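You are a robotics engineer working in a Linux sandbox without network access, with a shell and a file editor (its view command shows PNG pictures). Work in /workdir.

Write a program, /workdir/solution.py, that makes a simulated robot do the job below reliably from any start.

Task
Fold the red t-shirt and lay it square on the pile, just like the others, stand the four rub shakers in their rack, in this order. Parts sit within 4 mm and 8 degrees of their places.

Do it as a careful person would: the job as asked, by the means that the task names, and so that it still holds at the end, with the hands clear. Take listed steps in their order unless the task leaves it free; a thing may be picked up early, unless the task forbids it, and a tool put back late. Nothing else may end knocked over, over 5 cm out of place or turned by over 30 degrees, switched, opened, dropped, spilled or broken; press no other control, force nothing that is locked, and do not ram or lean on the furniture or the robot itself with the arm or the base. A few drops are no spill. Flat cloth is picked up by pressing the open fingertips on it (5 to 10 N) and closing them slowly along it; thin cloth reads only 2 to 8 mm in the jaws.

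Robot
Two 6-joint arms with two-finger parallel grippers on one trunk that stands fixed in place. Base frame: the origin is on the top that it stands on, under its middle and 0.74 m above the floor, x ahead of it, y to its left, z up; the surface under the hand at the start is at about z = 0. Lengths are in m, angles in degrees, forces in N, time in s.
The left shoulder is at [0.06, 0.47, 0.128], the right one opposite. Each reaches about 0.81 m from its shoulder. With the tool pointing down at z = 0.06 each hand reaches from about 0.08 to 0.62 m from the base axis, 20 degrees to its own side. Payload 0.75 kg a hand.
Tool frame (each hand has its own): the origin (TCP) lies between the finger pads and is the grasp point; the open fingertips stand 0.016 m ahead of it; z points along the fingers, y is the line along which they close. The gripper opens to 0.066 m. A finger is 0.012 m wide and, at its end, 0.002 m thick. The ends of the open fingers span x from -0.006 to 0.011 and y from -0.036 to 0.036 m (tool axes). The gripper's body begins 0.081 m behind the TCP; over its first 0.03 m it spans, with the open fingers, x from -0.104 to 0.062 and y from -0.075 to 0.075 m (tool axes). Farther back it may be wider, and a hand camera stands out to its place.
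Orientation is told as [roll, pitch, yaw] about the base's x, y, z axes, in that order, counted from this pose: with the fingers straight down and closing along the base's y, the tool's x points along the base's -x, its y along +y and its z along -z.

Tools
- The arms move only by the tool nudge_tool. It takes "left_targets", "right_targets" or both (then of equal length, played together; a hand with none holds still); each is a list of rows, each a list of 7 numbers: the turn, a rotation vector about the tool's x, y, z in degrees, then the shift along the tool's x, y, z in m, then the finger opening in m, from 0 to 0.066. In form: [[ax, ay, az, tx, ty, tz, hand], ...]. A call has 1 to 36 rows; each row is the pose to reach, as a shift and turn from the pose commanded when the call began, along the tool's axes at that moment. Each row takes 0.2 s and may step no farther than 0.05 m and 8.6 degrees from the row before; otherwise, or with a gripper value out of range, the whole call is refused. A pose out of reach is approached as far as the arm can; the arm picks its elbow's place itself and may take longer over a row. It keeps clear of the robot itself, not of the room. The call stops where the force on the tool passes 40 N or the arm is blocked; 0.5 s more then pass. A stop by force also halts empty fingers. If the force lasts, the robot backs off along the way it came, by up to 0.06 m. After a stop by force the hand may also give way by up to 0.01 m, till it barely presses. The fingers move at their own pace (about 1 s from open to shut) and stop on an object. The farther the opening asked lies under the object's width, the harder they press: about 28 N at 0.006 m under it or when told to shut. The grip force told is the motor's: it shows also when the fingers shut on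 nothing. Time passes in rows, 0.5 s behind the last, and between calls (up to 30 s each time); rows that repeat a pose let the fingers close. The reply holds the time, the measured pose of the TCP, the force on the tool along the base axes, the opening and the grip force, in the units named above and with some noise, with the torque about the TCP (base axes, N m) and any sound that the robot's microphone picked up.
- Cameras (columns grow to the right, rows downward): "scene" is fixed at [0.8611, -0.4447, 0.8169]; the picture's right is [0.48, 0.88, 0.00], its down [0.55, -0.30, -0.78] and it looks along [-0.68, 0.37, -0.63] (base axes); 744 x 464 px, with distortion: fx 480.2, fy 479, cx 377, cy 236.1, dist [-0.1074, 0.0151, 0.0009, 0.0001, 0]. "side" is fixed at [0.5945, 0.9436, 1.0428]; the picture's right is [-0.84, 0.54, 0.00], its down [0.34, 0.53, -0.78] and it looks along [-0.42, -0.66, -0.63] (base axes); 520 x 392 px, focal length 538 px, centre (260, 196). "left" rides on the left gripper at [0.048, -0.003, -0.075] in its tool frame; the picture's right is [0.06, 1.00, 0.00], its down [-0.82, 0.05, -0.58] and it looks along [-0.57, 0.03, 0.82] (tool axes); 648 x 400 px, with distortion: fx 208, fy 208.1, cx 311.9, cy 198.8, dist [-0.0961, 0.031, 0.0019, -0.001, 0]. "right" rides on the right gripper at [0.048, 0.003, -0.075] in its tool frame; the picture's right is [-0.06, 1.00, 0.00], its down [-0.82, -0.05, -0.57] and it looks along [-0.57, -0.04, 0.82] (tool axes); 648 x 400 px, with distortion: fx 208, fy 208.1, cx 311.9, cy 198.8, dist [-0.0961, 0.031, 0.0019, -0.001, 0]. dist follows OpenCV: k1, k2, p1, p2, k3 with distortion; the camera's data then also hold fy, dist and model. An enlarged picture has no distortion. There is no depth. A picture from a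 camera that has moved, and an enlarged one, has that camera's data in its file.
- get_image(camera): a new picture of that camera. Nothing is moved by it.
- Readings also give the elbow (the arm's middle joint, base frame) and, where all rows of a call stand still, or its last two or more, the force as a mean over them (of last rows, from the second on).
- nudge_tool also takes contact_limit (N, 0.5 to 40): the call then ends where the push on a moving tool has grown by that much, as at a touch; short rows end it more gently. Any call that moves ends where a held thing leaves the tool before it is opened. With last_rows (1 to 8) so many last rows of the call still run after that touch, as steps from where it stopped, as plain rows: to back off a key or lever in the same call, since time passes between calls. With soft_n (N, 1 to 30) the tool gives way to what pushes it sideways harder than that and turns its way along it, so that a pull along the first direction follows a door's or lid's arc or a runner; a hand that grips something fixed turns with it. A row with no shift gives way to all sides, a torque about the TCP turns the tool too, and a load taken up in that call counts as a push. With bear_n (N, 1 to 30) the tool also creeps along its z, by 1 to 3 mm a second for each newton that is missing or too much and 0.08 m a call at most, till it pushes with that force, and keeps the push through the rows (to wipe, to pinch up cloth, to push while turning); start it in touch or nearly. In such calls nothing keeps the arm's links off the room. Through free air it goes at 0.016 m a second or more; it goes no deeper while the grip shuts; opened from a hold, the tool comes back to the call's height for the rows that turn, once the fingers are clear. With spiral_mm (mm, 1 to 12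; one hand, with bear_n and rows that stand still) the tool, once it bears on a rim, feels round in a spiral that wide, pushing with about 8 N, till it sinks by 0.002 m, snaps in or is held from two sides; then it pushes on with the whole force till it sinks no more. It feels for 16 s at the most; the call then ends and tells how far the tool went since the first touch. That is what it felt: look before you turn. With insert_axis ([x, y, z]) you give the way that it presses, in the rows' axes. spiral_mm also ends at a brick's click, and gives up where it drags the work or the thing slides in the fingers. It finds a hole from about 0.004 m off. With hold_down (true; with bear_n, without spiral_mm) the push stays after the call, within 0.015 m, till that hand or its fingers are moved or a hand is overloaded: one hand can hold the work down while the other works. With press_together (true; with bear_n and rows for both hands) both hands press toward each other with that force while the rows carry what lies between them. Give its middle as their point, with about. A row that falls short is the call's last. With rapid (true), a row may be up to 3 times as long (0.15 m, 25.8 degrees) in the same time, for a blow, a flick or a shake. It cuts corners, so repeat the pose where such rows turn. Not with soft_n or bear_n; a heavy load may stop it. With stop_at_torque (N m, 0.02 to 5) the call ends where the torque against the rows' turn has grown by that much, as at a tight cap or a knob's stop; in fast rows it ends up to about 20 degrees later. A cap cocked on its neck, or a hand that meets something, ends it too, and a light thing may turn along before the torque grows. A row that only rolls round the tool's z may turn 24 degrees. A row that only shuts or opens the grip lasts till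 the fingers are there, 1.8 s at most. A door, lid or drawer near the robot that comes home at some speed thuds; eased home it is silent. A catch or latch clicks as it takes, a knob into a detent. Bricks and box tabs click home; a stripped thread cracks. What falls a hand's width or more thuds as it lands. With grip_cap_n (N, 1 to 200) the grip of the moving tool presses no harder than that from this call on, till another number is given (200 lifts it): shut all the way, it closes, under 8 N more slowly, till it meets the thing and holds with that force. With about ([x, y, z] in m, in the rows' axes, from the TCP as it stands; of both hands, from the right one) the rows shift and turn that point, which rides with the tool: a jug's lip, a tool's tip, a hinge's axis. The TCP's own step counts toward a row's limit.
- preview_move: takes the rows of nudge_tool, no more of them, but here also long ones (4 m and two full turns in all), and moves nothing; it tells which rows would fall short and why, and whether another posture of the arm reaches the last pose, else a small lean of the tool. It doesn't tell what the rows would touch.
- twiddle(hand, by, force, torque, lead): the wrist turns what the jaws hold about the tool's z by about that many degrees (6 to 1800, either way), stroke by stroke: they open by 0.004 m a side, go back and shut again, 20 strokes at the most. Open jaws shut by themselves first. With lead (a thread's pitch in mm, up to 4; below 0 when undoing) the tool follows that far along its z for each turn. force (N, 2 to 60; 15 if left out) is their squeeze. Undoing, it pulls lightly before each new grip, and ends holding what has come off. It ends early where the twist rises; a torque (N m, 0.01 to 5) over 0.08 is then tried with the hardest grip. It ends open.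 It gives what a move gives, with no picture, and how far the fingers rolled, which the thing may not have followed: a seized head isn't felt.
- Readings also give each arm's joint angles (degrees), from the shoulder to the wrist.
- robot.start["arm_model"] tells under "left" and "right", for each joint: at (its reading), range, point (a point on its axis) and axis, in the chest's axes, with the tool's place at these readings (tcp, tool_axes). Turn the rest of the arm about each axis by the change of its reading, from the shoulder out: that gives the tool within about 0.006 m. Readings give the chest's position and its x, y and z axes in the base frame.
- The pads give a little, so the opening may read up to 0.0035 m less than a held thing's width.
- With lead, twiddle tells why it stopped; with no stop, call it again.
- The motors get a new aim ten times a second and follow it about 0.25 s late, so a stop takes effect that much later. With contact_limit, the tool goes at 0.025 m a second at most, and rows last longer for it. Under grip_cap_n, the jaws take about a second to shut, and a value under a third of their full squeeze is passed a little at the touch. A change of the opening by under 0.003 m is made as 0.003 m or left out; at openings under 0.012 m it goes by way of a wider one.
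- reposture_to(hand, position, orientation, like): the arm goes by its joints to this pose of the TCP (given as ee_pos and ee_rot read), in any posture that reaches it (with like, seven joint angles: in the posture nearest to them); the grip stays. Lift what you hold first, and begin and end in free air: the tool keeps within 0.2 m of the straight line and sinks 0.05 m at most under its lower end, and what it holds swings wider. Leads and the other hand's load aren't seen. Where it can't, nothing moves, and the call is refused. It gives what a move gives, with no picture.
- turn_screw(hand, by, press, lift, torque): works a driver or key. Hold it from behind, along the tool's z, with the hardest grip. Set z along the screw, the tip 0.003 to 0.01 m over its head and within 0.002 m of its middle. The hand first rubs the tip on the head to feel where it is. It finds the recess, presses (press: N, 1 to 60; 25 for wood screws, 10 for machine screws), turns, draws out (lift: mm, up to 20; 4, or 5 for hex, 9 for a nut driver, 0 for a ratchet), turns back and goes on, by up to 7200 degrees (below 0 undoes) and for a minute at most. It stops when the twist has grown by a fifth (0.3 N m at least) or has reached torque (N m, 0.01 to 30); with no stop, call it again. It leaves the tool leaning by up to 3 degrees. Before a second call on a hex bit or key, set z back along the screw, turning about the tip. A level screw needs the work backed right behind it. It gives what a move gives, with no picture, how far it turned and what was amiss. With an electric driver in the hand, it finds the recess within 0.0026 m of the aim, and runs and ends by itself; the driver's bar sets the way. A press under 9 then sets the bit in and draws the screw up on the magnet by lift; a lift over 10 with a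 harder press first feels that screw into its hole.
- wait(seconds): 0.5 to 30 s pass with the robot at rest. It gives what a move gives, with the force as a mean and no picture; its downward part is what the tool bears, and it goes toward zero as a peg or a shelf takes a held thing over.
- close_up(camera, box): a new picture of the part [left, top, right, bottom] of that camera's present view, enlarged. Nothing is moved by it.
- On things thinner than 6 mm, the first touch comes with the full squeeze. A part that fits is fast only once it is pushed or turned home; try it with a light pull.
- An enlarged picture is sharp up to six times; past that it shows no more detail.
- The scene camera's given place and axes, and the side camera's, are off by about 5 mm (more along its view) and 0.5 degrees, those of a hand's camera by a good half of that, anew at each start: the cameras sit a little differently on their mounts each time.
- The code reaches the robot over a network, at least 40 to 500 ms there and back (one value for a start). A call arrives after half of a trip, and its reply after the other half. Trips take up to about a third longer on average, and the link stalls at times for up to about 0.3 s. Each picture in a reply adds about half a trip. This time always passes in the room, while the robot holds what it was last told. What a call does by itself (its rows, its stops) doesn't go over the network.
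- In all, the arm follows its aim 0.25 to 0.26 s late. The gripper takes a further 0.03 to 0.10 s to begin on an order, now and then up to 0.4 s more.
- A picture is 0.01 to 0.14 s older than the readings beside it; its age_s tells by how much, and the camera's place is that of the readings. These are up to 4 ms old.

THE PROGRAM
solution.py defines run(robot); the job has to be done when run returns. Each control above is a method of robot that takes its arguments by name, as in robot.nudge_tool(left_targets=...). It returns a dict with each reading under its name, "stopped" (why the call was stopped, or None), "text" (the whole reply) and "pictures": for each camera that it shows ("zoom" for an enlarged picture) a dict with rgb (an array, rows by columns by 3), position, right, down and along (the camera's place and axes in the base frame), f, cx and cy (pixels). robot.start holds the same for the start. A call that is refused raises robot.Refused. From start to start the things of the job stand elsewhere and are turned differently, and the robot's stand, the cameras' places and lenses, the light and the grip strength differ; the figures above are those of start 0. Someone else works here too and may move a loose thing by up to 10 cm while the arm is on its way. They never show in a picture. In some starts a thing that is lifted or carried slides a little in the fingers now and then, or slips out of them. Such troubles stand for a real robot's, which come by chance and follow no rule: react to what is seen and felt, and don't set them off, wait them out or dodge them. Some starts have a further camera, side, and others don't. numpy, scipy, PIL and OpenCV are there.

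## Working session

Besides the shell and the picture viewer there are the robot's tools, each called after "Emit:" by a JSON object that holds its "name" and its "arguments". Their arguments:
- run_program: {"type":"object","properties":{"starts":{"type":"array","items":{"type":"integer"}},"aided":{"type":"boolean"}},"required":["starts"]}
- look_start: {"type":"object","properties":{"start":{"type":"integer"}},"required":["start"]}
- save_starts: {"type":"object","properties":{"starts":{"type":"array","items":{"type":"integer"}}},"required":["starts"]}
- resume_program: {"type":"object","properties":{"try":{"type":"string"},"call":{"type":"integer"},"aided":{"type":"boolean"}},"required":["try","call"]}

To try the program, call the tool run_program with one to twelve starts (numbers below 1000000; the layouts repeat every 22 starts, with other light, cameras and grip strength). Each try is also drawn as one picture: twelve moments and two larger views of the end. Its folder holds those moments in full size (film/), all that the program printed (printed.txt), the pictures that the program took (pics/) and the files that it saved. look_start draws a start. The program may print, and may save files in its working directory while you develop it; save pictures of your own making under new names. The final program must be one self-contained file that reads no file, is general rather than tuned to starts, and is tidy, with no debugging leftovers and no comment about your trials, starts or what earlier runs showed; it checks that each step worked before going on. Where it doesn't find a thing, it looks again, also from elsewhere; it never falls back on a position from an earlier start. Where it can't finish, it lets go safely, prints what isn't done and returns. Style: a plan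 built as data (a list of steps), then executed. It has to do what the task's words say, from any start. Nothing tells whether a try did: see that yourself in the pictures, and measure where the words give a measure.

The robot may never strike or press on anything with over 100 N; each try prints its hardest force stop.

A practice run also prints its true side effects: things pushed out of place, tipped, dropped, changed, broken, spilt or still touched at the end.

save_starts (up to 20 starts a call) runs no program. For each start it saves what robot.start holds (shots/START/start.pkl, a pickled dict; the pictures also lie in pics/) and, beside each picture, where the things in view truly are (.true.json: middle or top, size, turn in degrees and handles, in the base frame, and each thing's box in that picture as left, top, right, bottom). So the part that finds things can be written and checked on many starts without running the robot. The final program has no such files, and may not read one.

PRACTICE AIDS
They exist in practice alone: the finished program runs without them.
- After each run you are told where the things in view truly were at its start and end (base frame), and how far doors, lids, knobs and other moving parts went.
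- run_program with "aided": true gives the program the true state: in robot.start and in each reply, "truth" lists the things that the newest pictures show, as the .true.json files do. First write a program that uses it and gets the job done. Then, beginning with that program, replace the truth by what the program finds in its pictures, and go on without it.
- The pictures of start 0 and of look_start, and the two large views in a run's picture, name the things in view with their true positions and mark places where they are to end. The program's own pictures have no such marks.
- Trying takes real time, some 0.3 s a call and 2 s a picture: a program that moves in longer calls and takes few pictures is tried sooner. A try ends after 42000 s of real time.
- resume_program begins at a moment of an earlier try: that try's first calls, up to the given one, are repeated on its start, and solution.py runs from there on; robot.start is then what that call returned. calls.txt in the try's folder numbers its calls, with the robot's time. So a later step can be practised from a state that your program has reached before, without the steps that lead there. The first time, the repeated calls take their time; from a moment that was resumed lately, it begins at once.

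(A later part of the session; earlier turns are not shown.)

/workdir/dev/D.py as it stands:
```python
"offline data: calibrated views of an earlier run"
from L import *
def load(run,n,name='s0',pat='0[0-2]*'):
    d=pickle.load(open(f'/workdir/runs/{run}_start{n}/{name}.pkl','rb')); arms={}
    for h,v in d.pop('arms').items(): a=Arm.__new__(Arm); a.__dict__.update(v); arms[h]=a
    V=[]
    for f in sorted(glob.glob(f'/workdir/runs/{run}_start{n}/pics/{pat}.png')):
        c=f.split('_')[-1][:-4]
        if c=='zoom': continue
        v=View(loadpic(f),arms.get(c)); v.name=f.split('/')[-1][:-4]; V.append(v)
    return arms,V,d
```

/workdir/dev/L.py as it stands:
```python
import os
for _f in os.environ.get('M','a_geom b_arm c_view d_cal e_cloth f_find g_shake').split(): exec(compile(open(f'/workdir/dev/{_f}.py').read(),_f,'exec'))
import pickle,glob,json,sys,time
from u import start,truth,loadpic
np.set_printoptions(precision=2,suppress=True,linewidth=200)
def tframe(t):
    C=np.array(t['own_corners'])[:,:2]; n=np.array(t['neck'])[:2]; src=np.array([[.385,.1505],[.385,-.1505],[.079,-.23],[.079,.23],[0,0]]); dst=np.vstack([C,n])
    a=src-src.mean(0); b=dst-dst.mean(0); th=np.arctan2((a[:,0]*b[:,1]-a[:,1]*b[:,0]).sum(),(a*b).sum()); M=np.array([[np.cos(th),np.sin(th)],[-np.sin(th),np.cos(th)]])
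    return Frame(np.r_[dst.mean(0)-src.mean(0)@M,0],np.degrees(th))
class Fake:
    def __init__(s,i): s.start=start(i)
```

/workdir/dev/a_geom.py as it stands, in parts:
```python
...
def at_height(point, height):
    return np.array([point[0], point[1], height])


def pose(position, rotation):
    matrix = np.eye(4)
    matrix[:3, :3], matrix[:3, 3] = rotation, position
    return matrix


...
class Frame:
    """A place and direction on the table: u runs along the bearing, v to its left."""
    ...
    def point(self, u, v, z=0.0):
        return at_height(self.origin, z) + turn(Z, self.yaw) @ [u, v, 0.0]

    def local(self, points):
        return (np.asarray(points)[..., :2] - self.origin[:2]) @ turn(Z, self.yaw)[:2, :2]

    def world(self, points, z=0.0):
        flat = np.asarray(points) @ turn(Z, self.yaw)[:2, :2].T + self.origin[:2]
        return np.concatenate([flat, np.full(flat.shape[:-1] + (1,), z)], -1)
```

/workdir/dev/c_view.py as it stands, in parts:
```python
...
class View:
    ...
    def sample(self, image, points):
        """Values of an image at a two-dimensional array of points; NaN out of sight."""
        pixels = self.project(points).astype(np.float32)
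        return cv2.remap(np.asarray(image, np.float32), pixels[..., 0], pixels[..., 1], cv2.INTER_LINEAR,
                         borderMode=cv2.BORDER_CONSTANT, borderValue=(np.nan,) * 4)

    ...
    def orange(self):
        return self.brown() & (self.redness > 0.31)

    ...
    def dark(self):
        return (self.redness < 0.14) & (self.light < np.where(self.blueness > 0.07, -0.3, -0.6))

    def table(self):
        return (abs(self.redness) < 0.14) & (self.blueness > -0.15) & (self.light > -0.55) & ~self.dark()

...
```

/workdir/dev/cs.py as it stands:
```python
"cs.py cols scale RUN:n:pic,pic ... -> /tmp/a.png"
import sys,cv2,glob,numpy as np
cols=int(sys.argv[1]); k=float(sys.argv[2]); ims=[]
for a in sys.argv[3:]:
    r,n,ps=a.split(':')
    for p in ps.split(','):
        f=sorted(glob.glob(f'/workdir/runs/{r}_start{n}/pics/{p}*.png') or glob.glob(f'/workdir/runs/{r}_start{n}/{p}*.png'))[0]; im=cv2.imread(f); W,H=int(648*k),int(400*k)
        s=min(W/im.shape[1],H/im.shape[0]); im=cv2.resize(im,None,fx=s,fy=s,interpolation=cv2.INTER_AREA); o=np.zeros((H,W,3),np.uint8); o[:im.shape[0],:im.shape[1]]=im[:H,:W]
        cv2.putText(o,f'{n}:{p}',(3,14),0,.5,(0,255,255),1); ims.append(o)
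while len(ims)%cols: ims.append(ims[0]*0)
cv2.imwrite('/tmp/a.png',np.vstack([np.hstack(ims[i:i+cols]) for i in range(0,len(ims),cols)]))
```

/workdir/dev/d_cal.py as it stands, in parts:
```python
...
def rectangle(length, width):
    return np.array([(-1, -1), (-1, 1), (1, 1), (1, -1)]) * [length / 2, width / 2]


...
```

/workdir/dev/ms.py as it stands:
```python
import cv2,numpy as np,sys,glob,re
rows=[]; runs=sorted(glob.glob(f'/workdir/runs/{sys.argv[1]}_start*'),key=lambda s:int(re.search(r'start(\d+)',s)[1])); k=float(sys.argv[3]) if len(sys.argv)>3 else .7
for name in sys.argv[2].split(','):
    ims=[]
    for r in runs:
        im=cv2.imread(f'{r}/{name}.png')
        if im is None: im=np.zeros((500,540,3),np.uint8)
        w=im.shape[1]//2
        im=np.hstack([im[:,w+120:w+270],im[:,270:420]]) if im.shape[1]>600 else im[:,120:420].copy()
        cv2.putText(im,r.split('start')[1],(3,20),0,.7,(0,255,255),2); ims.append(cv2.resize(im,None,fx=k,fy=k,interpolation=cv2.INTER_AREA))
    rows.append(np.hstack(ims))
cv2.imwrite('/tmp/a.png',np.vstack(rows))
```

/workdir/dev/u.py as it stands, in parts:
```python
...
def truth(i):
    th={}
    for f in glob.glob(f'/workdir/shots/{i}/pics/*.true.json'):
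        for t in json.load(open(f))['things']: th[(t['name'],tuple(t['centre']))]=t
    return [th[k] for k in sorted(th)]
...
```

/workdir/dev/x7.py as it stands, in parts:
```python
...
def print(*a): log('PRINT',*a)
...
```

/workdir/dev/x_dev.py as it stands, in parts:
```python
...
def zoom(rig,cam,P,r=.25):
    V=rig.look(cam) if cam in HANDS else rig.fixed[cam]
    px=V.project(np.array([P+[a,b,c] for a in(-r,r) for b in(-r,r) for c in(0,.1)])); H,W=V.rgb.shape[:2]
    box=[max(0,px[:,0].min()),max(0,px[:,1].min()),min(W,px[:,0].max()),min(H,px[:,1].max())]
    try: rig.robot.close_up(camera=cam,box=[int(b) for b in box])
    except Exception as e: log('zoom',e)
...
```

View /tmp/a.png

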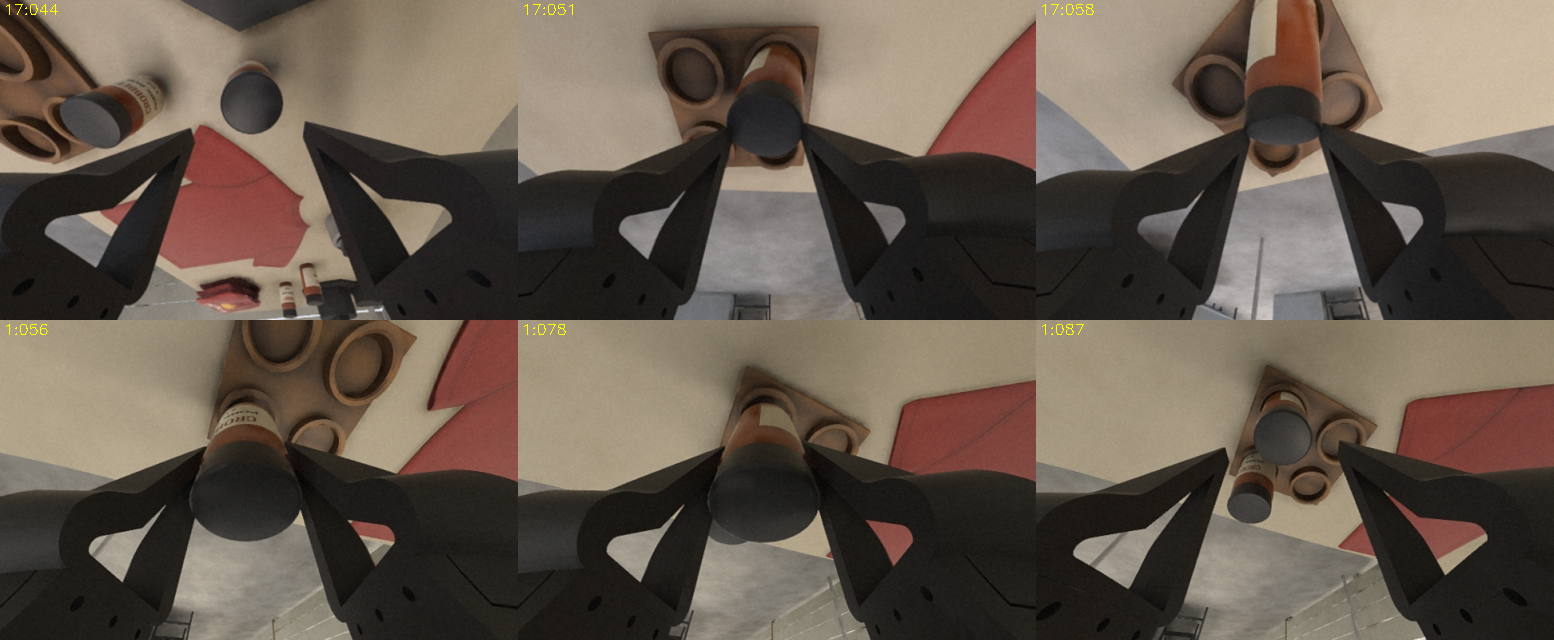

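```bash
cd /workdir/dev; cat > t17.py <<'E'
from D import *
ims=[]
for n,p in ((1,'087'),(15,None),(20,None),(17,'051'),(1,'078'),(5,None)):
    if p is None:
        fs=sorted(glob.glob(f'/workdir/runs/013_start{n}/pics/*right.png')); sc=sorted(glob.glob(f'/workdir/runs/013_start{n}/pics/*scene.png'))
        k=int(sc[3].split('/')[-1][:3]); p=[f for f in fs if int(f.split('/')[-1][:3])>k][0].split('/')[-1][:3]
    arms,V,d=load('013',n,'s0',p+'*'); v=V[0]
    c=v.colour; m=np.stack([v.dark(),v.table(),v.orange()],-1).astype(np.uint8)*255
    g=np.clip((c[...,0]-.6*c[...,2])*2,0,255).astype(np.uint8)
    ims.append(np.vstack([v.rgb[:260,170:470,::-1],m[:260,170:470],np.dstack([g]*3)[:260,170:470]]))
cv2.imwrite('/tmp/a.png',np.hstack(ims))
E
python3 -W ignore t17.py
```

```text
(no output)
```

View /tmp/a.png

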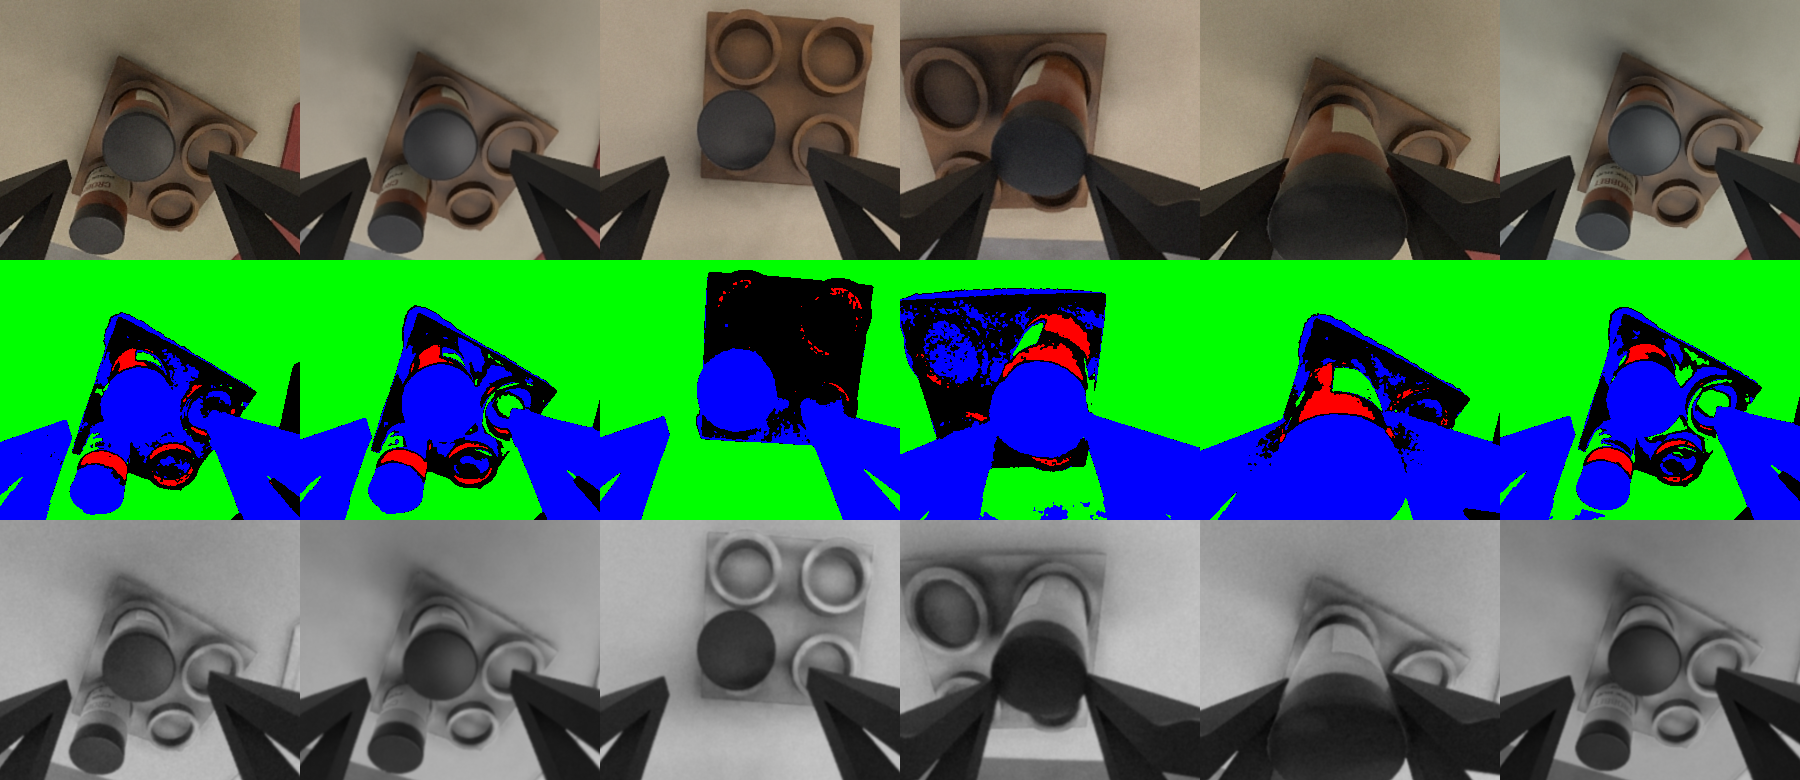

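```bash
cd /workdir/dev; cat > t17.py <<'E'
from D import *
ims=[]
for n,k in ((1,3),(15,3),(20,4),(17,2),(3,5),(5,3),(8,4),(10,2),(12,4),(23,5)):
    fs=sorted(glob.glob(f'/workdir/runs/013_start{n}/pics/*right.png')); sc=sorted(glob.glob(f'/workdir/runs/013_start{n}/pics/*scene.png'))
    k=int(sc[k].split('/')[-1][:3]); p=[f for f in fs if int(f.split('/')[-1][:3])>k][0].split('/')[-1][:3]; q=[f for f in fs if int(f.split('/')[-1][:3])<k][-1].split('/')[-1][:3]; col=[]
    for p in (p,q):
        arms,V,d=load('013',n,'s0',p+'*'); v=V[0]
        w=np.exp(v.light)*(np.exp(v.redness)-.75*np.exp(v.blueness))
        m=np.stack([w<.06,(w<.085)&(w>.035),v.orange()],-1).astype(np.uint8)*255
        col+=[v.rgb[:280,170:470,::-1],m[:280,170:470]]
    ims.append(np.vstack(col))
cv2.imwrite('/tmp/a.png',cv2.resize(np.hstack(ims),None,fx=.6,fy=.6,interpolation=cv2.INTER_AREA))
E
python3 -W ignore t17.py
```

```text
(no output)
```

View /tmp/a.png

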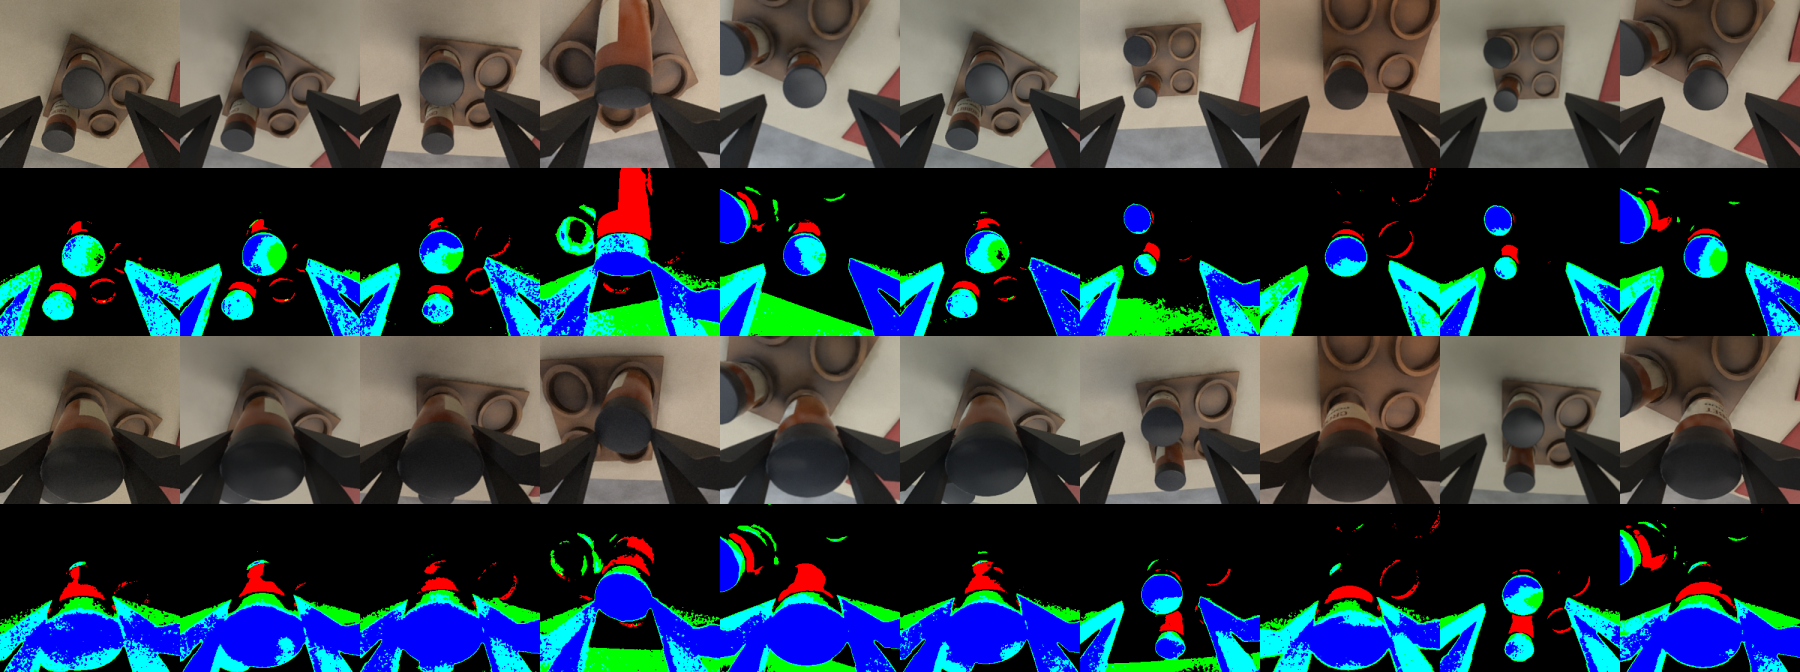

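```bash
cd /workdir; grep -c "insert True" runs/013_start*/log.txt | tr '\n' ' '; grep -c "stop stopped" runs/013_start*/log.txt | tr '\n' ' '; python3 dev/ms.py 011 m1,m2,m3,m5 0.62; cat runs/011_start21/log.txt | cut -c1-200; ls runs/011_start21
```

```text
runs/013_start1/log.txt:2 runs/013_start10/log.txt:4 runs/013_start12/log.txt:4 runs/013_start15/log.txt:2 runs/013_start17/log.txt:1 runs/013_start20/log.txt:4 runs/013_start23/log.txt:4 runs/013_start3/log.txt:4 runs/013_start5/log.txt:4 runs/013_start8/log.txt:4 runs/013_start1/log.txt:0 runs/013_start10/log.txt:2 runs/013_start12/log.txt:2 runs/013_start15/log.txt:0 runs/013_start17/log.txt:2 runs/013_start20/log.txt:3 runs/013_start23/log.txt:2 runs/013_start3/log.txt:2 runs/013_start5/log.txt:3 runs/013_start8/log.txt:3 cal [ 0.122 -0.056  0.   ] 2.79 [0.925 0.933] 21.1
21 ((0.121, 0.205), -0.02, -0.005, 1.1, 1)
pinch True [('l', 0.003, [0.121, 0.204, 0.017])] 41.3
fold 1 [0.084 0.077 0.099 0.129 0.094]
hemcorner [0.335 0.147]
pinch True [('l', 0.003, [0.333, 0.133, 0.008])] 69.8
fold 1 [0.085 0.079 0.083 0.088 0.089]
hemcorner [0.276 0.093]
pinch True [('r', 0.0034, [0.121, -0.203, 0.018])] 90.0
fold -1 [-0.087 -0.09  -0.102 -0.149 -0.095]
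hemcorner [0.338 0.159]
pinch True [('r', 0.0023, [0.336, -0.148, 0.008])] 117.8
fold -1 [-0.087 -0.09  -0.094 -0.096 -0.098]
hemcorner [0.274 0.1  ]
pinch True [('l', 0.003, [0.367, 0.064, 0.013]), ('r', 0.0042, [0.368, -0.08, 0.009])] 145.3
 end True [(0.003, [0.037, 0.075, 0.027]), (0.0042, [0.035, -0.074, 0.031])] 
press 0.011
turned True [ 0.241 -0.056  0.008]
pack [ 0.251 -0.058  0.   ] 8.524
nose -0.095 {1: 0.10434465016719213, -1: -0.09900574364881269}
push True [ 0.018 -0.113]
pile [0.361 0.174 0.   ] 2.0
pinch True [('l', 0.0068, [-0.076, 0.083, 0.016]), ('r', 0.0011, [-0.079, -0.079, 0.023])] 203.8
go True [0.0068, 0.0011] 
go True [0.0068, 0.0011] 
go True [0.0068, 0.0011] 
laid [array([0.081, 0.08 , 0.09 ]), array([ 0.082, -0.082,  0.09 ])]
push True [-0.005  0.11 ]
back [ 0.002 -0.001  0.   ] 1.0
calls.txt
film
film.png
h0.png
h1.png
log.txt
m0.png
m1.png
m2.png
m3.png
m4.png
m5.png
pics
printed.txt
s0.pkl
s1.pkl
s2.pkl
s3.pkl
s4.pkl
solution.py
```

View /tmp/a.png

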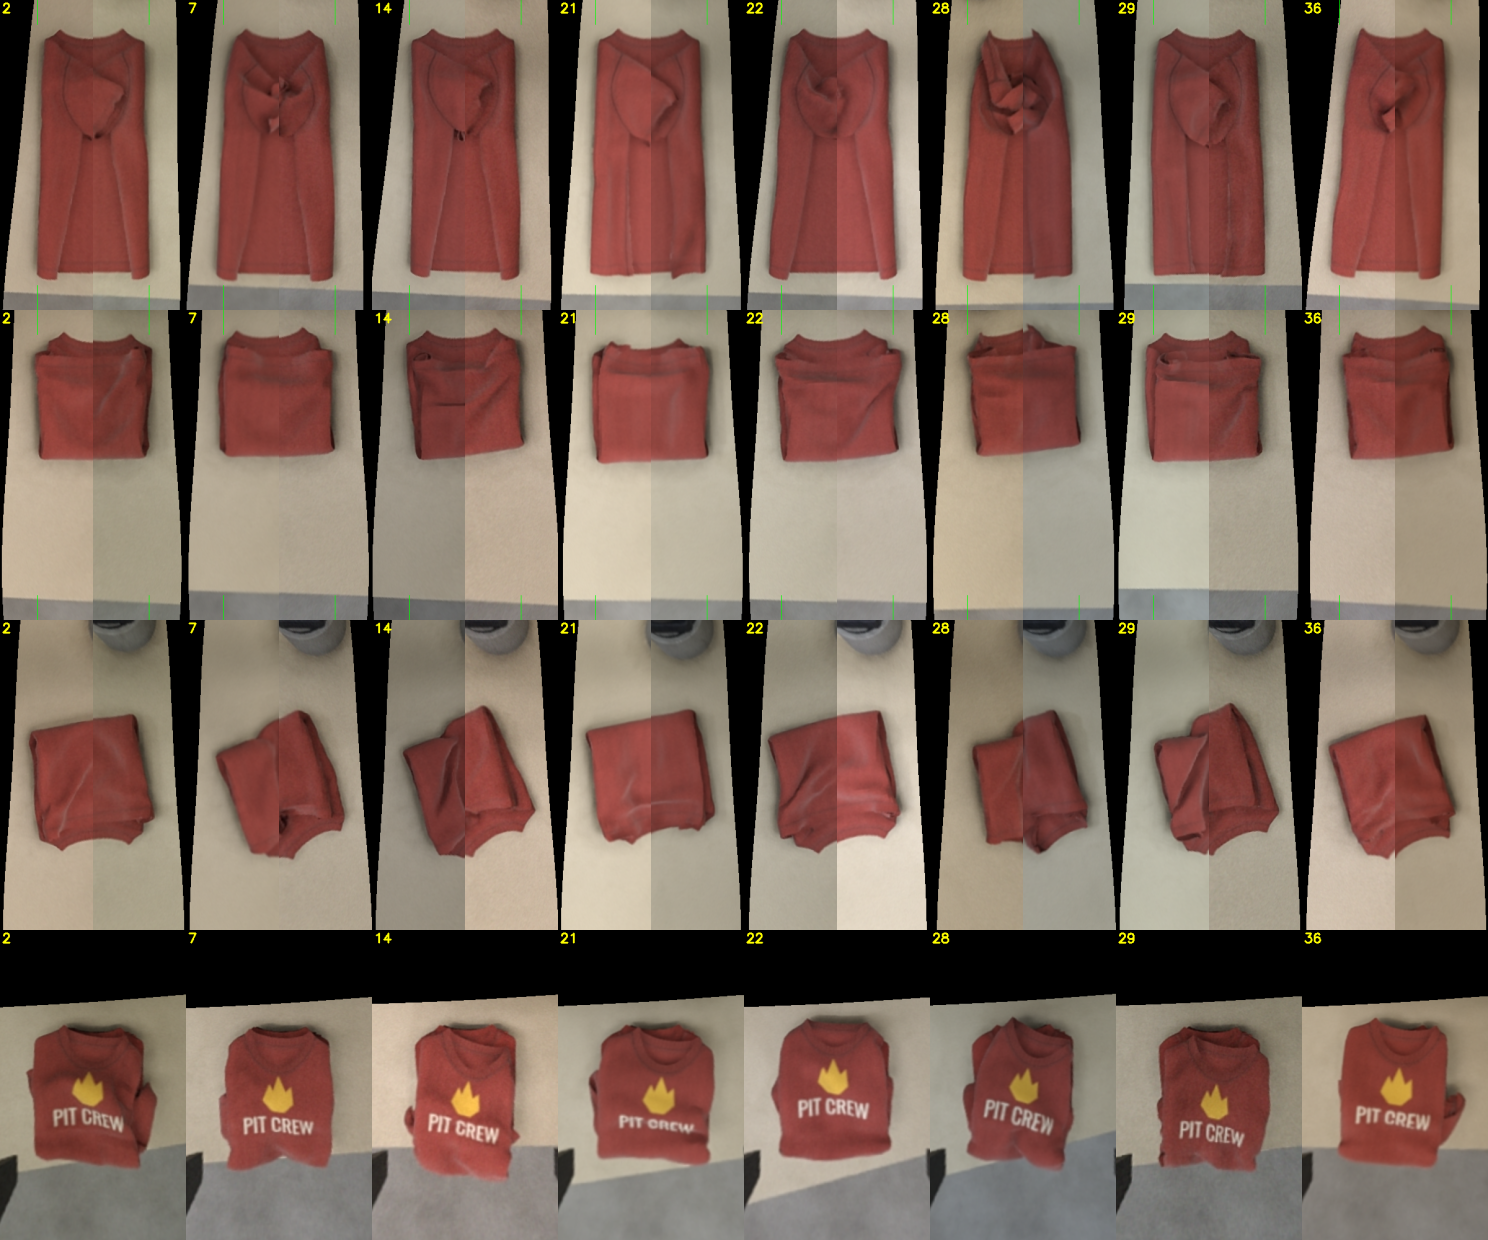

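```bash
cd /workdir; cat dev/x2.py | cut -c1-260; ls -d runs/008*; ls runs/008_start2/*.png
```

```text
MID,UP=(.121,.205),(.103,.216)
# u1, ch, sleeve pt, du, k, half, carry lean, carry opening
VAR={2:(.17,.01,MID,0,.7,'hem2',0,.05),7:(.24,.01,MID,0,.7,'col2',0,.05),13:(.17,.02,UP,0,.7,'hem2',25,.05),14:(.24,.02,UP,-.008,.7,'col2',35,.05),
     21:(.17,.02,MID,-.008,.7,'hem1',0,.035),28:(.20,.015,UP,.004,.9,'col2',50,.045),22:(.20,.015,MID,.004,.5,'col2',20,.06),29:(.20,.0,UP,0,.5,'hem2',0,.06)}
def edge(L,axis,at,band,reach=.05):
    m=(abs(L[:,axis]-at)<reach)&(L[:,1-axis]>band[0])&(L[:,1-axis]<band[1]); return float(np.median(L[m,axis])) if m.sum()>2 else at
def tipl(rig,h,f): t=tip_of(rig.where(h)); return np.r_[f.local(t),t[2]]
def over(rig,f,moves,k,zend,look=None):
    "moves: hand->(from,to,R0,R1)"
    paths={}
    for h,(a,b,R0,R1) in moves.items():
        a,b=np.array(a),np.array(b); d=np.linalg.norm(b-a)/2
        paths[h]=[rig.arms[h].upright(f.point(*(a+t*(b-a)),.012+(zend-.012)*t+max(k*d-.006,.012)*(1-abs(2*t-1))),blend(pose(Z,R0),pose(Z,R1),t)[:3,:3]) for t in (.25,.5,.75,1)]
    ok=rig.follow(paths,step=.02); log(' end',ok,[(rig.opening(h),tipl(rig,h,f).round(3).tolist()) for h in moves],'' if ok else rig.reply['text'][:300])
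    if look: look()
    rig.set_grip(list(moves),[.03]); P={}
    for h,(a,b,R0,R1) in moves.items():
        e=paths[h][-1]; t=tip_of(e)+f.world(unit(np.array(b)-a)*.015)-f.point(0,0); P[h]=[rig.arms[h].upright(t,e[:3,:3]),rig.arms[h].upright(t+.06*Z,e[:3,:3])]
    rig.follow(P,step=.02)
def grab(rig,f,T,op):
    ok=pinch(rig,T,op); log('pinch',ok,[(h[0],rig.opening(h),tipl(rig,h,f).round(3).tolist()) for h in T],rig.reply['clock'])
def both(rig,f,u=.19): return look_from_both_sides(rig,f,u,0.0,.42,-90,25,-90)
def park(rig,f,h): s=SIDE[h]; rig.travel({h:rig.arms[h].viewpoint(f.point(.19,0),.42,pointing_down(f.yaw-s*90,25,f.yaw-s*90))})
def run(robot):
    n=start_no(robot); tr=robot.start['truth']; rig,shirt=begin(robot); log(n,VAR[n]); u1,ch,(su,sv),du,k,half,cl,cop=VAR[n]; F=.09
    t=[t for t in tr if t['name']=='red t-shirt'][0]; off=shirt.point(.18,0)-at_height(t['centre'],0)
    t=max([t for t in tr if t['name'].startswith('folded')],key=lambda t:t['centre'][2]); pile=Frame(at_height(t['centre'],0)+off,t['yaw']-90)
    poly=PATTERN; G=[((-.06,y),(-.02,y)) for y in(-.09,.09)]+[((.4,y),(.44,y)) for y in(-.09,.09)]
    park(rig,shirt,'right')
    for i,hand in enumerate(HANDS):
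        s=SIDE[hand]; arm=rig.arms[hand]; R=lambda a:pointing_down(shirt.yaw+s*a)
        p=np.array([.372,.140]); A=np.array([.386,F+ch/2]); w=unit(np.array([u1,.15])-A); q=A+2*((p-A)@w)*w-(p-A)
        grab(rig,shirt,{hand:arm.level_jaws(shirt.point(p[0],s*p[1],.004),R(-15))},.03)
        over(rig,shirt,{hand:(p*[1,s],q*[1,s],R(-15),R(-15))},.8,.018)
        views=both(rig,shirt); old=shirt; shirt=track(shirt,cloth_outline(views,.004),poly,lambda p:((p[:,1]*s<.05)|(p[:,0]<.15))&(abs(p[:,1])<.27)&(p[:,0]<.45))
        log('moved',old.local(shirt.point(.19,0))-[.19,0],shirt.yaw-old.yaw); mosaic('h%d'%i,views,shirt,lines=G)
        grab(rig,shirt,{hand:arm.level_jaws(shirt.point(su,s*sv,.004),R(-32))},.03)
        over(rig,shirt,{hand:((su,s*sv),(su+du,s*(2*F-sv+.03)),R(-32),R(32))},k,.022)
        views=both(rig,shirt); pts=cloth_outline(views,.005); old=shirt
        shirt=track(shirt,pts,poly,lambda p:(p[:,1]*s<.06)&(abs(p[:,1])<.27)&(p[:,0]<.45))
        log('moved',old.local(shirt.point(.19,0))-[.19,0],shirt.yaw-old.yaw); L=shirt.local(pts); U=(.04,.12,.2,.28,.36)
        f=[edge(L,1,s*.1,(u-.015,u+.015),.06) for u in U]; log('fold',s,np.array(f))
        if i==0: poly=np.vstack([HALF_PATTERN[:7],[(.008,f[0])],np.c_[U,f],[(.386,f[-1])],PATTERN[14:]])
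        mosaic('m%d'%i,views,shirt,lines=G); state(rig,'s%d'%i,shirt=shirt,pile=pile)
    zoom(rig,'scene',shirt.point(.18,0),.2)
    hem=edge(L,0,.386,(-.03,.03)); E={s:(edge(L,1,s*.09,(.02,.06)),edge(L,1,s*.09,(.33,.38))) for s in(1,-1)}; log('strip',hem,E)
    R={h:pointing_down(shirt.yaw-s*90,28,shirt.yaw-s*90) for h,s in SIDE.items()}
    if half=='hem1': M={'left':((hem-.011,0),(.035,0),pointing_down(shirt.yaw-90),pointing_down(shirt.yaw-90))}; op=.03
    elif half=='hem2': M={h:((hem-.013,E[s][1]-s*.022),(.035,E[s][1]-s*.022),R[h],R[h]) for h,s in SIDE.items()}; op=.036
    else: M={h:((.018,E[s][0]-s*.02),(hem-.03,E[s][0]-s*.02),R[h],R[h]) for h,s in SIDE.items()}; op=.04
    grab(rig,shirt,{h:rig.arms[h].level_jaws(shirt.point(*m[0],.012),m[2]) for h,m in M.items()},op)
    over(rig,shirt,M,.8,.028,lambda:zoom(rig,'scene',shirt.point(.18,0),.2))
    col=half=='col2'; views=both(rig,shirt,.29 if col else .1); mosaic('m2',views,shirt,h=.012,lines=G); zoom(rig,'scene',shirt.point(.18,0),.2); state(rig,'s2',shirt=shirt,pile=pile)
    L=shirt.local(cloth_outline(views,.012)); nose=edge(L,0,.19,(-.05,.05)); w=1 if col else -1; b=sorted((nose+w*.02,nose+w*.08)); vl,vr=edge(L,1,.09,b),edge(L,1,-.09,b); tail=edge(L,0,nose+w*.2,(-.08,.08)); log('pack',nose,tail,vl,vr)
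    arm=rig.arms['left']; mid=(vl+vr)/2; tow=shirt.yaw+(0 if col else 180)
    R0=pointing_down(shirt.yaw-90,cl,tow); tip=shirt.point(nose+w*(cop/2*np.cos(np.radians(cl))-.006),mid,max(.025,.003+cop/2*np.sin(np.radians(cl))))
    grab(rig,shirt,{'left':arm.level_jaws(tip,R0)},cop)
    Rv=pointing_down(shirt.yaw-90); rig.follow({'left':[arm.upright(shirt.point(nose+w*a,mid,z),Rv) for a,z in((.03,.10),(.06,.18))]+[arm.upright(shirt.point(nose+w*.04,mid+b,z),Rv) for b,z in((.03,.26),(.08,.33))]},step=.02)
    log('held',rig.opening('left')); zoom(rig,'scene',tip_of(rig.where('left'))-.2*Z,.2)
    rig.travel({'left':arm.upright(pile.point(-.11,0,.33),pointing_down(pile.yaw+90))},height=.33); rig.wait(1); log('held',rig.opening('left')); zoom(rig,'scene',pile.point(0,0,.1),.2)
    P=[arm.upright(pile.point(a,0,z),pointing_down(pile.yaw+90,l,pile.yaw+180)) for a,z,l in((-.11,.27,0),(-.07,.235,0),(0,.18,10),(.06,.125,25),(.09,.09,35))]
    rig.follow({'left':P},step=.015); log('laid',rig.opening('left'),tipl(rig,'left',pile)); zoom(rig,'scene',pile.point(0,0,.05),.17)
    rig.set_grip(['left'],[.04]); rig.follow({'left':[shifted(P[-1],pile.point(.02,0,.015)-pile.point(0,0)),arm.upright(pile.point(.11,0,.17),P[-1][:3,:3])]},step=.015)
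    rig.travel({'left':arm.viewpoint(pile.point(0,0,.08),.36,pointing_down(pile.yaw))}); mosaic('m3',[rig.look('left')],pile,h=.075,u=(-.25,.25)); zoom(rig,'scene',pile.point(0,0,.0),.17)
runs/008_start13
runs/008_start14
runs/008_start2
runs/008_start21
runs/008_start22
runs/008_start28
runs/008_start29
runs/008_start7
runs/008_start2/film.png
runs/008_start2/h0.png
runs/008_start2/h1.png
runs/008_start2/m0.png
runs/008_start2/m1.png
runs/008_start2/m2.png
runs/008_start2/m3.png
```

```bash
cd /workdir; python3 - <<'E'
import cv2,numpy as np,glob
rows=[]
for n in (7,14,22,28):
    r=f'runs/008_start{n}'; ims=[]
    for name in ('m1','m2'):
        im=cv2.imread(f'{r}/{name}.png'); w=im.shape[1]//2; ims.append(cv2.resize(np.hstack([im[:,w+120:w+270],im[:,270:420]]),(228,380),interpolation=cv2.INTER_AREA))
    for f in sorted(glob.glob(r+'/pics/*zoom.png'))[1:3]:
        im=cv2.imread(f); k=min(500/im.shape[1],380/im.shape[0]); im=cv2.resize(im,None,fx=k,fy=k,interpolation=cv2.INTER_AREA); o=np.zeros((380,500,3),np.uint8); o[:im.shape[0],:im.shape[1]]=im[:380,:500]; ims.append(o)
    rows.append(np.hstack(ims))
cv2.imwrite('/tmp/a.png',np.vstack(rows))
E
grep -h "pinch\|pack\|end" runs/008_start{7,14,22,28}/log.txt | grep "'r'.*'l'\|'l'.*'r'\|pack" | cut -c1-200; python3 - <<'E'
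import sys; sys.path.insert(0,'/workdir/dev')
from u import *
for t in truth(2):
    if 'shirt' in t['name'] or 'fold' in t['name']: print(t)
E
```

```text
pinch True [('l', 0.0023, [0.019, 0.075, 0.015]), ('r', 0.0046, [0.024, -0.067, 0.02])] 132.0
pack 0.203 0.385 0.11 -0.118
pinch True [('l', 0.0025, [0.018, 0.067, 0.018]), ('r', 0.004, [0.02, -0.071, 0.02])] 135.1
pack 0.214 0.397 0.1 -0.107
pinch True [('l', 0.0031, [0.016, 0.076, 0.018]), ('r', 0.0035, [0.018, -0.069, 0.02])] 143.5
pack 0.206 0.392 0.107 -0.117
pinch True [('l', 0.0036, [0.019, 0.063, 0.019]), ('r', 0.0036, [0.019, -0.07, 0.015])] 147.5
pack 0.208 0.388 0.113 -0.12
{'name': 'folded red t-shirt', 'centre': [0.39, 0.347, 0.051], 'size': [0.18, 0.199, 0.02], 'yaw': 81.0, 'tilt': 0, 'foot_top_z': [0.041, 0.061], 'box': [140, -7, 298, 178]}
{'name': 'folded red t-shirt', 'centre': [0.392, 0.353, 0.01], 'size': [0.18, 0.199, 0.02], 'yaw': 79.0, 'tilt': 0, 'foot_top_z': [-0.002, 0.022], 'box': [197, 4, 304, 167]}
{'name': 'folded red t-shirt', 'centre': [0.397, 0.346, 0.03], 'size': [0.18, 0.199, 0.02], 'yaw': 82.0, 'tilt': 0, 'foot_top_z': [0.018, 0.043], 'box': [271, 79, 293, 173]}
{'name': 'red t-shirt', 'centre': [0.305, -0.05, 0.002], 'corners': [[0.212, -0.284, 0.003], [0.515, -0.194, 0.003], [0.505, 0.107, 0.002], [0.196, 0.176, 0.003]], 'top_z': 0.008, 'own_corners': [[0.505, 0.107, 0.002], [0.515, -0.194, 0.003], [0.212, -0.284, 0.003], [0.196, 0.176, 0.003]], 'lies_open': 1.0, 'neck': [0.125, -0.057, 0.002], 'box': [-496, -294, 109, 160]}
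```

View /tmp/a.png

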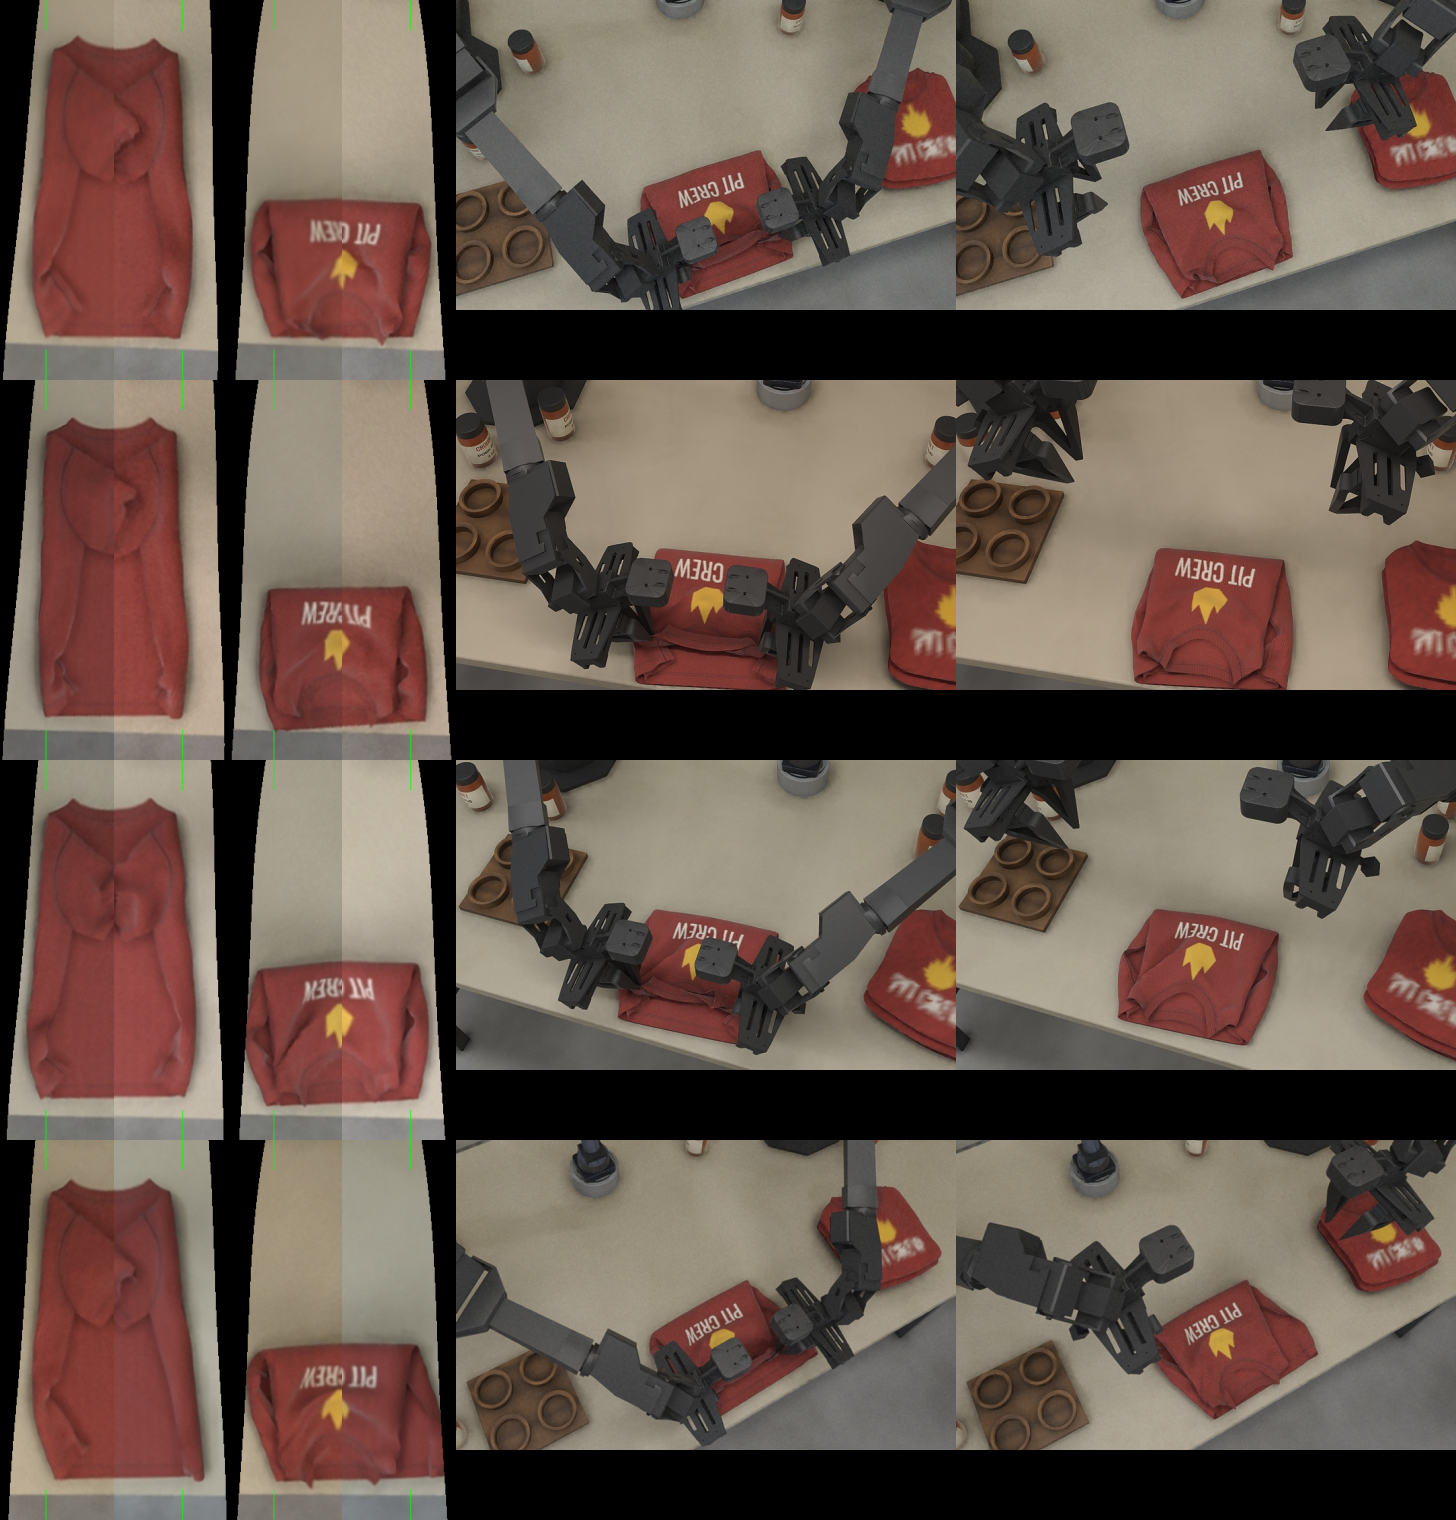

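```bash
cd /workdir/dev
cat > t18.py <<'E'
from D import *
ims=[]
for n in (1,3,5,10,17,20):
    arms,V,d=load('013',n,'s0','0[23]*left'); T=truth(n); P=sorted([t for t in T if t['name'].startswith('folded')],key=lambda t:t['centre'][2]); t=P[-1]
    sh=Frame(*d['shirt']); ts=tframe([t for t in T if t['name']=='red t-shirt'][0]); off=sh.point(.19,0)-ts.point(.19,0)
    f=Frame(at_height(t['centre'],0)+off,t['yaw']-90); print(n,off*1000,[(f.local(np.array(p['centre'])+off)*1000,p['yaw']-t['yaw']) for p in P[:2]])
    v=min(V,key=lambda v:np.linalg.norm((v.pose[:3,3]-f.origin)[:2])); print(v.name,f.local(v.pose[:3,3]),v.pose[2,3])
    g=np.stack(np.meshgrid(np.arange(-.15,.15,.001),np.arange(-.15,.15,.001),indexing='ij'),-1); im=np.nan_to_num(v.sample(v.rgb,f.world(g,.052))).astype(np.uint8)[...,::-1].copy()
    cv2.rectangle(im,(60,50),(240,250),(0,255,0),1); ims.append(im)
cv2.imwrite('/tmp/a.png',np.hstack(ims))
E
python3 -W ignore t18.py
```

```text
1 [-3.57  0.1   0.  ] [(array([-0.69,  1.24]), -1.0), (array([ 6.18, -3.85]), 2.0)]
036_left [-0.09 -0.05] 0.4457051773177969
3 [-6.04  1.67  0.  ] [(array([-0.49,  2.18]), -1.0), (array([ 5.34, -3.39]), 1.0)]
034_left [-0.06  0.08] 0.4463163960932458
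5 [-2.49 -0.65  0.  ] [(array([-0.64,  2.14]), -2.0), (array([ 5.56, -3.01]), 1.0)]
035_left [-0.09 -0.01] 0.44627649269466857
10 [-3.38  1.87  0.  ] [(array([-1.1 ,  5.98]), -1.0), (array([5.  , 0.09]), 1.0)]
036_left [-0.07  0.08] 0.4498806993644075
17 [-5.8  -3.43  0.  ] [(array([-1.62,  2.32]), -1.0), (array([ 5.56, -3.01]), 1.0)]
034_left [-0.07  0.07] 0.4511542269558503
20 [ 5.23 -3.81  0.  ] [(array([-0.79,  6.03]), -1.0), (array([ 5.96, -1.21]), 1.0)]
034_left [-0.02  0.07] 0.4443652258435909
```

View /tmp/a.png

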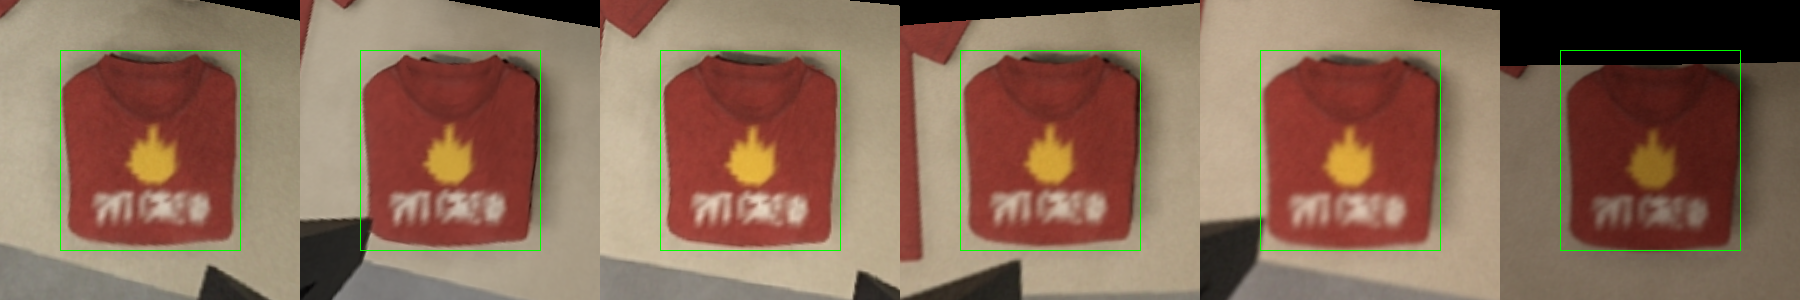

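```bash
cd /workdir; python3 - <<'E'
import cv2,numpy as np
ims=[]
for n,names in ((2,('h0','h1')),(14,('h0',)),(21,('h0','m0','h1')),(29,('h0',))):
    for name in names:
        im=cv2.imread(f'runs/011_start{n}/{name}.png'); w=im.shape[1]//2; o=np.hstack([im[:,w+100:w+270],im[:,270:450]]); cv2.putText(o,f'{n} {name}',(3,20),0,.7,(0,255,255),2); ims.append(o)
cv2.imwrite('/tmp/a.png',cv2.resize(np.hstack(ims),None,fx=.75,fy=.75,interpolation=cv2.INTER_AREA))
E
grep -h "^fold" runs/011_start{2,14,22,29}/log.txt
```

```text
fold 1 [0.09  0.08  0.087 0.089 0.093]
fold -1 [-0.082 -0.084 -0.085 -0.088 -0.09 ]
fold 1 [0.082 0.084 0.081 0.089 0.091]
fold -1 [-0.086 -0.084 -0.085 -0.086 -0.088]
fold 1 [0.09  0.088 0.089 0.091 0.098]
fold -1 [-0.093 -0.093 -0.097 -0.104 -0.109]
fold 1 [0.085 0.089 0.096 0.131 0.099]
fold 1 [0.085 0.09  0.085 0.088 0.09 ]
fold -1 [-0.086 -0.088 -0.118 -0.151 -0.096]
fold -1 [-0.091 -0.091 -0.094 -0.091 -0.091]
```

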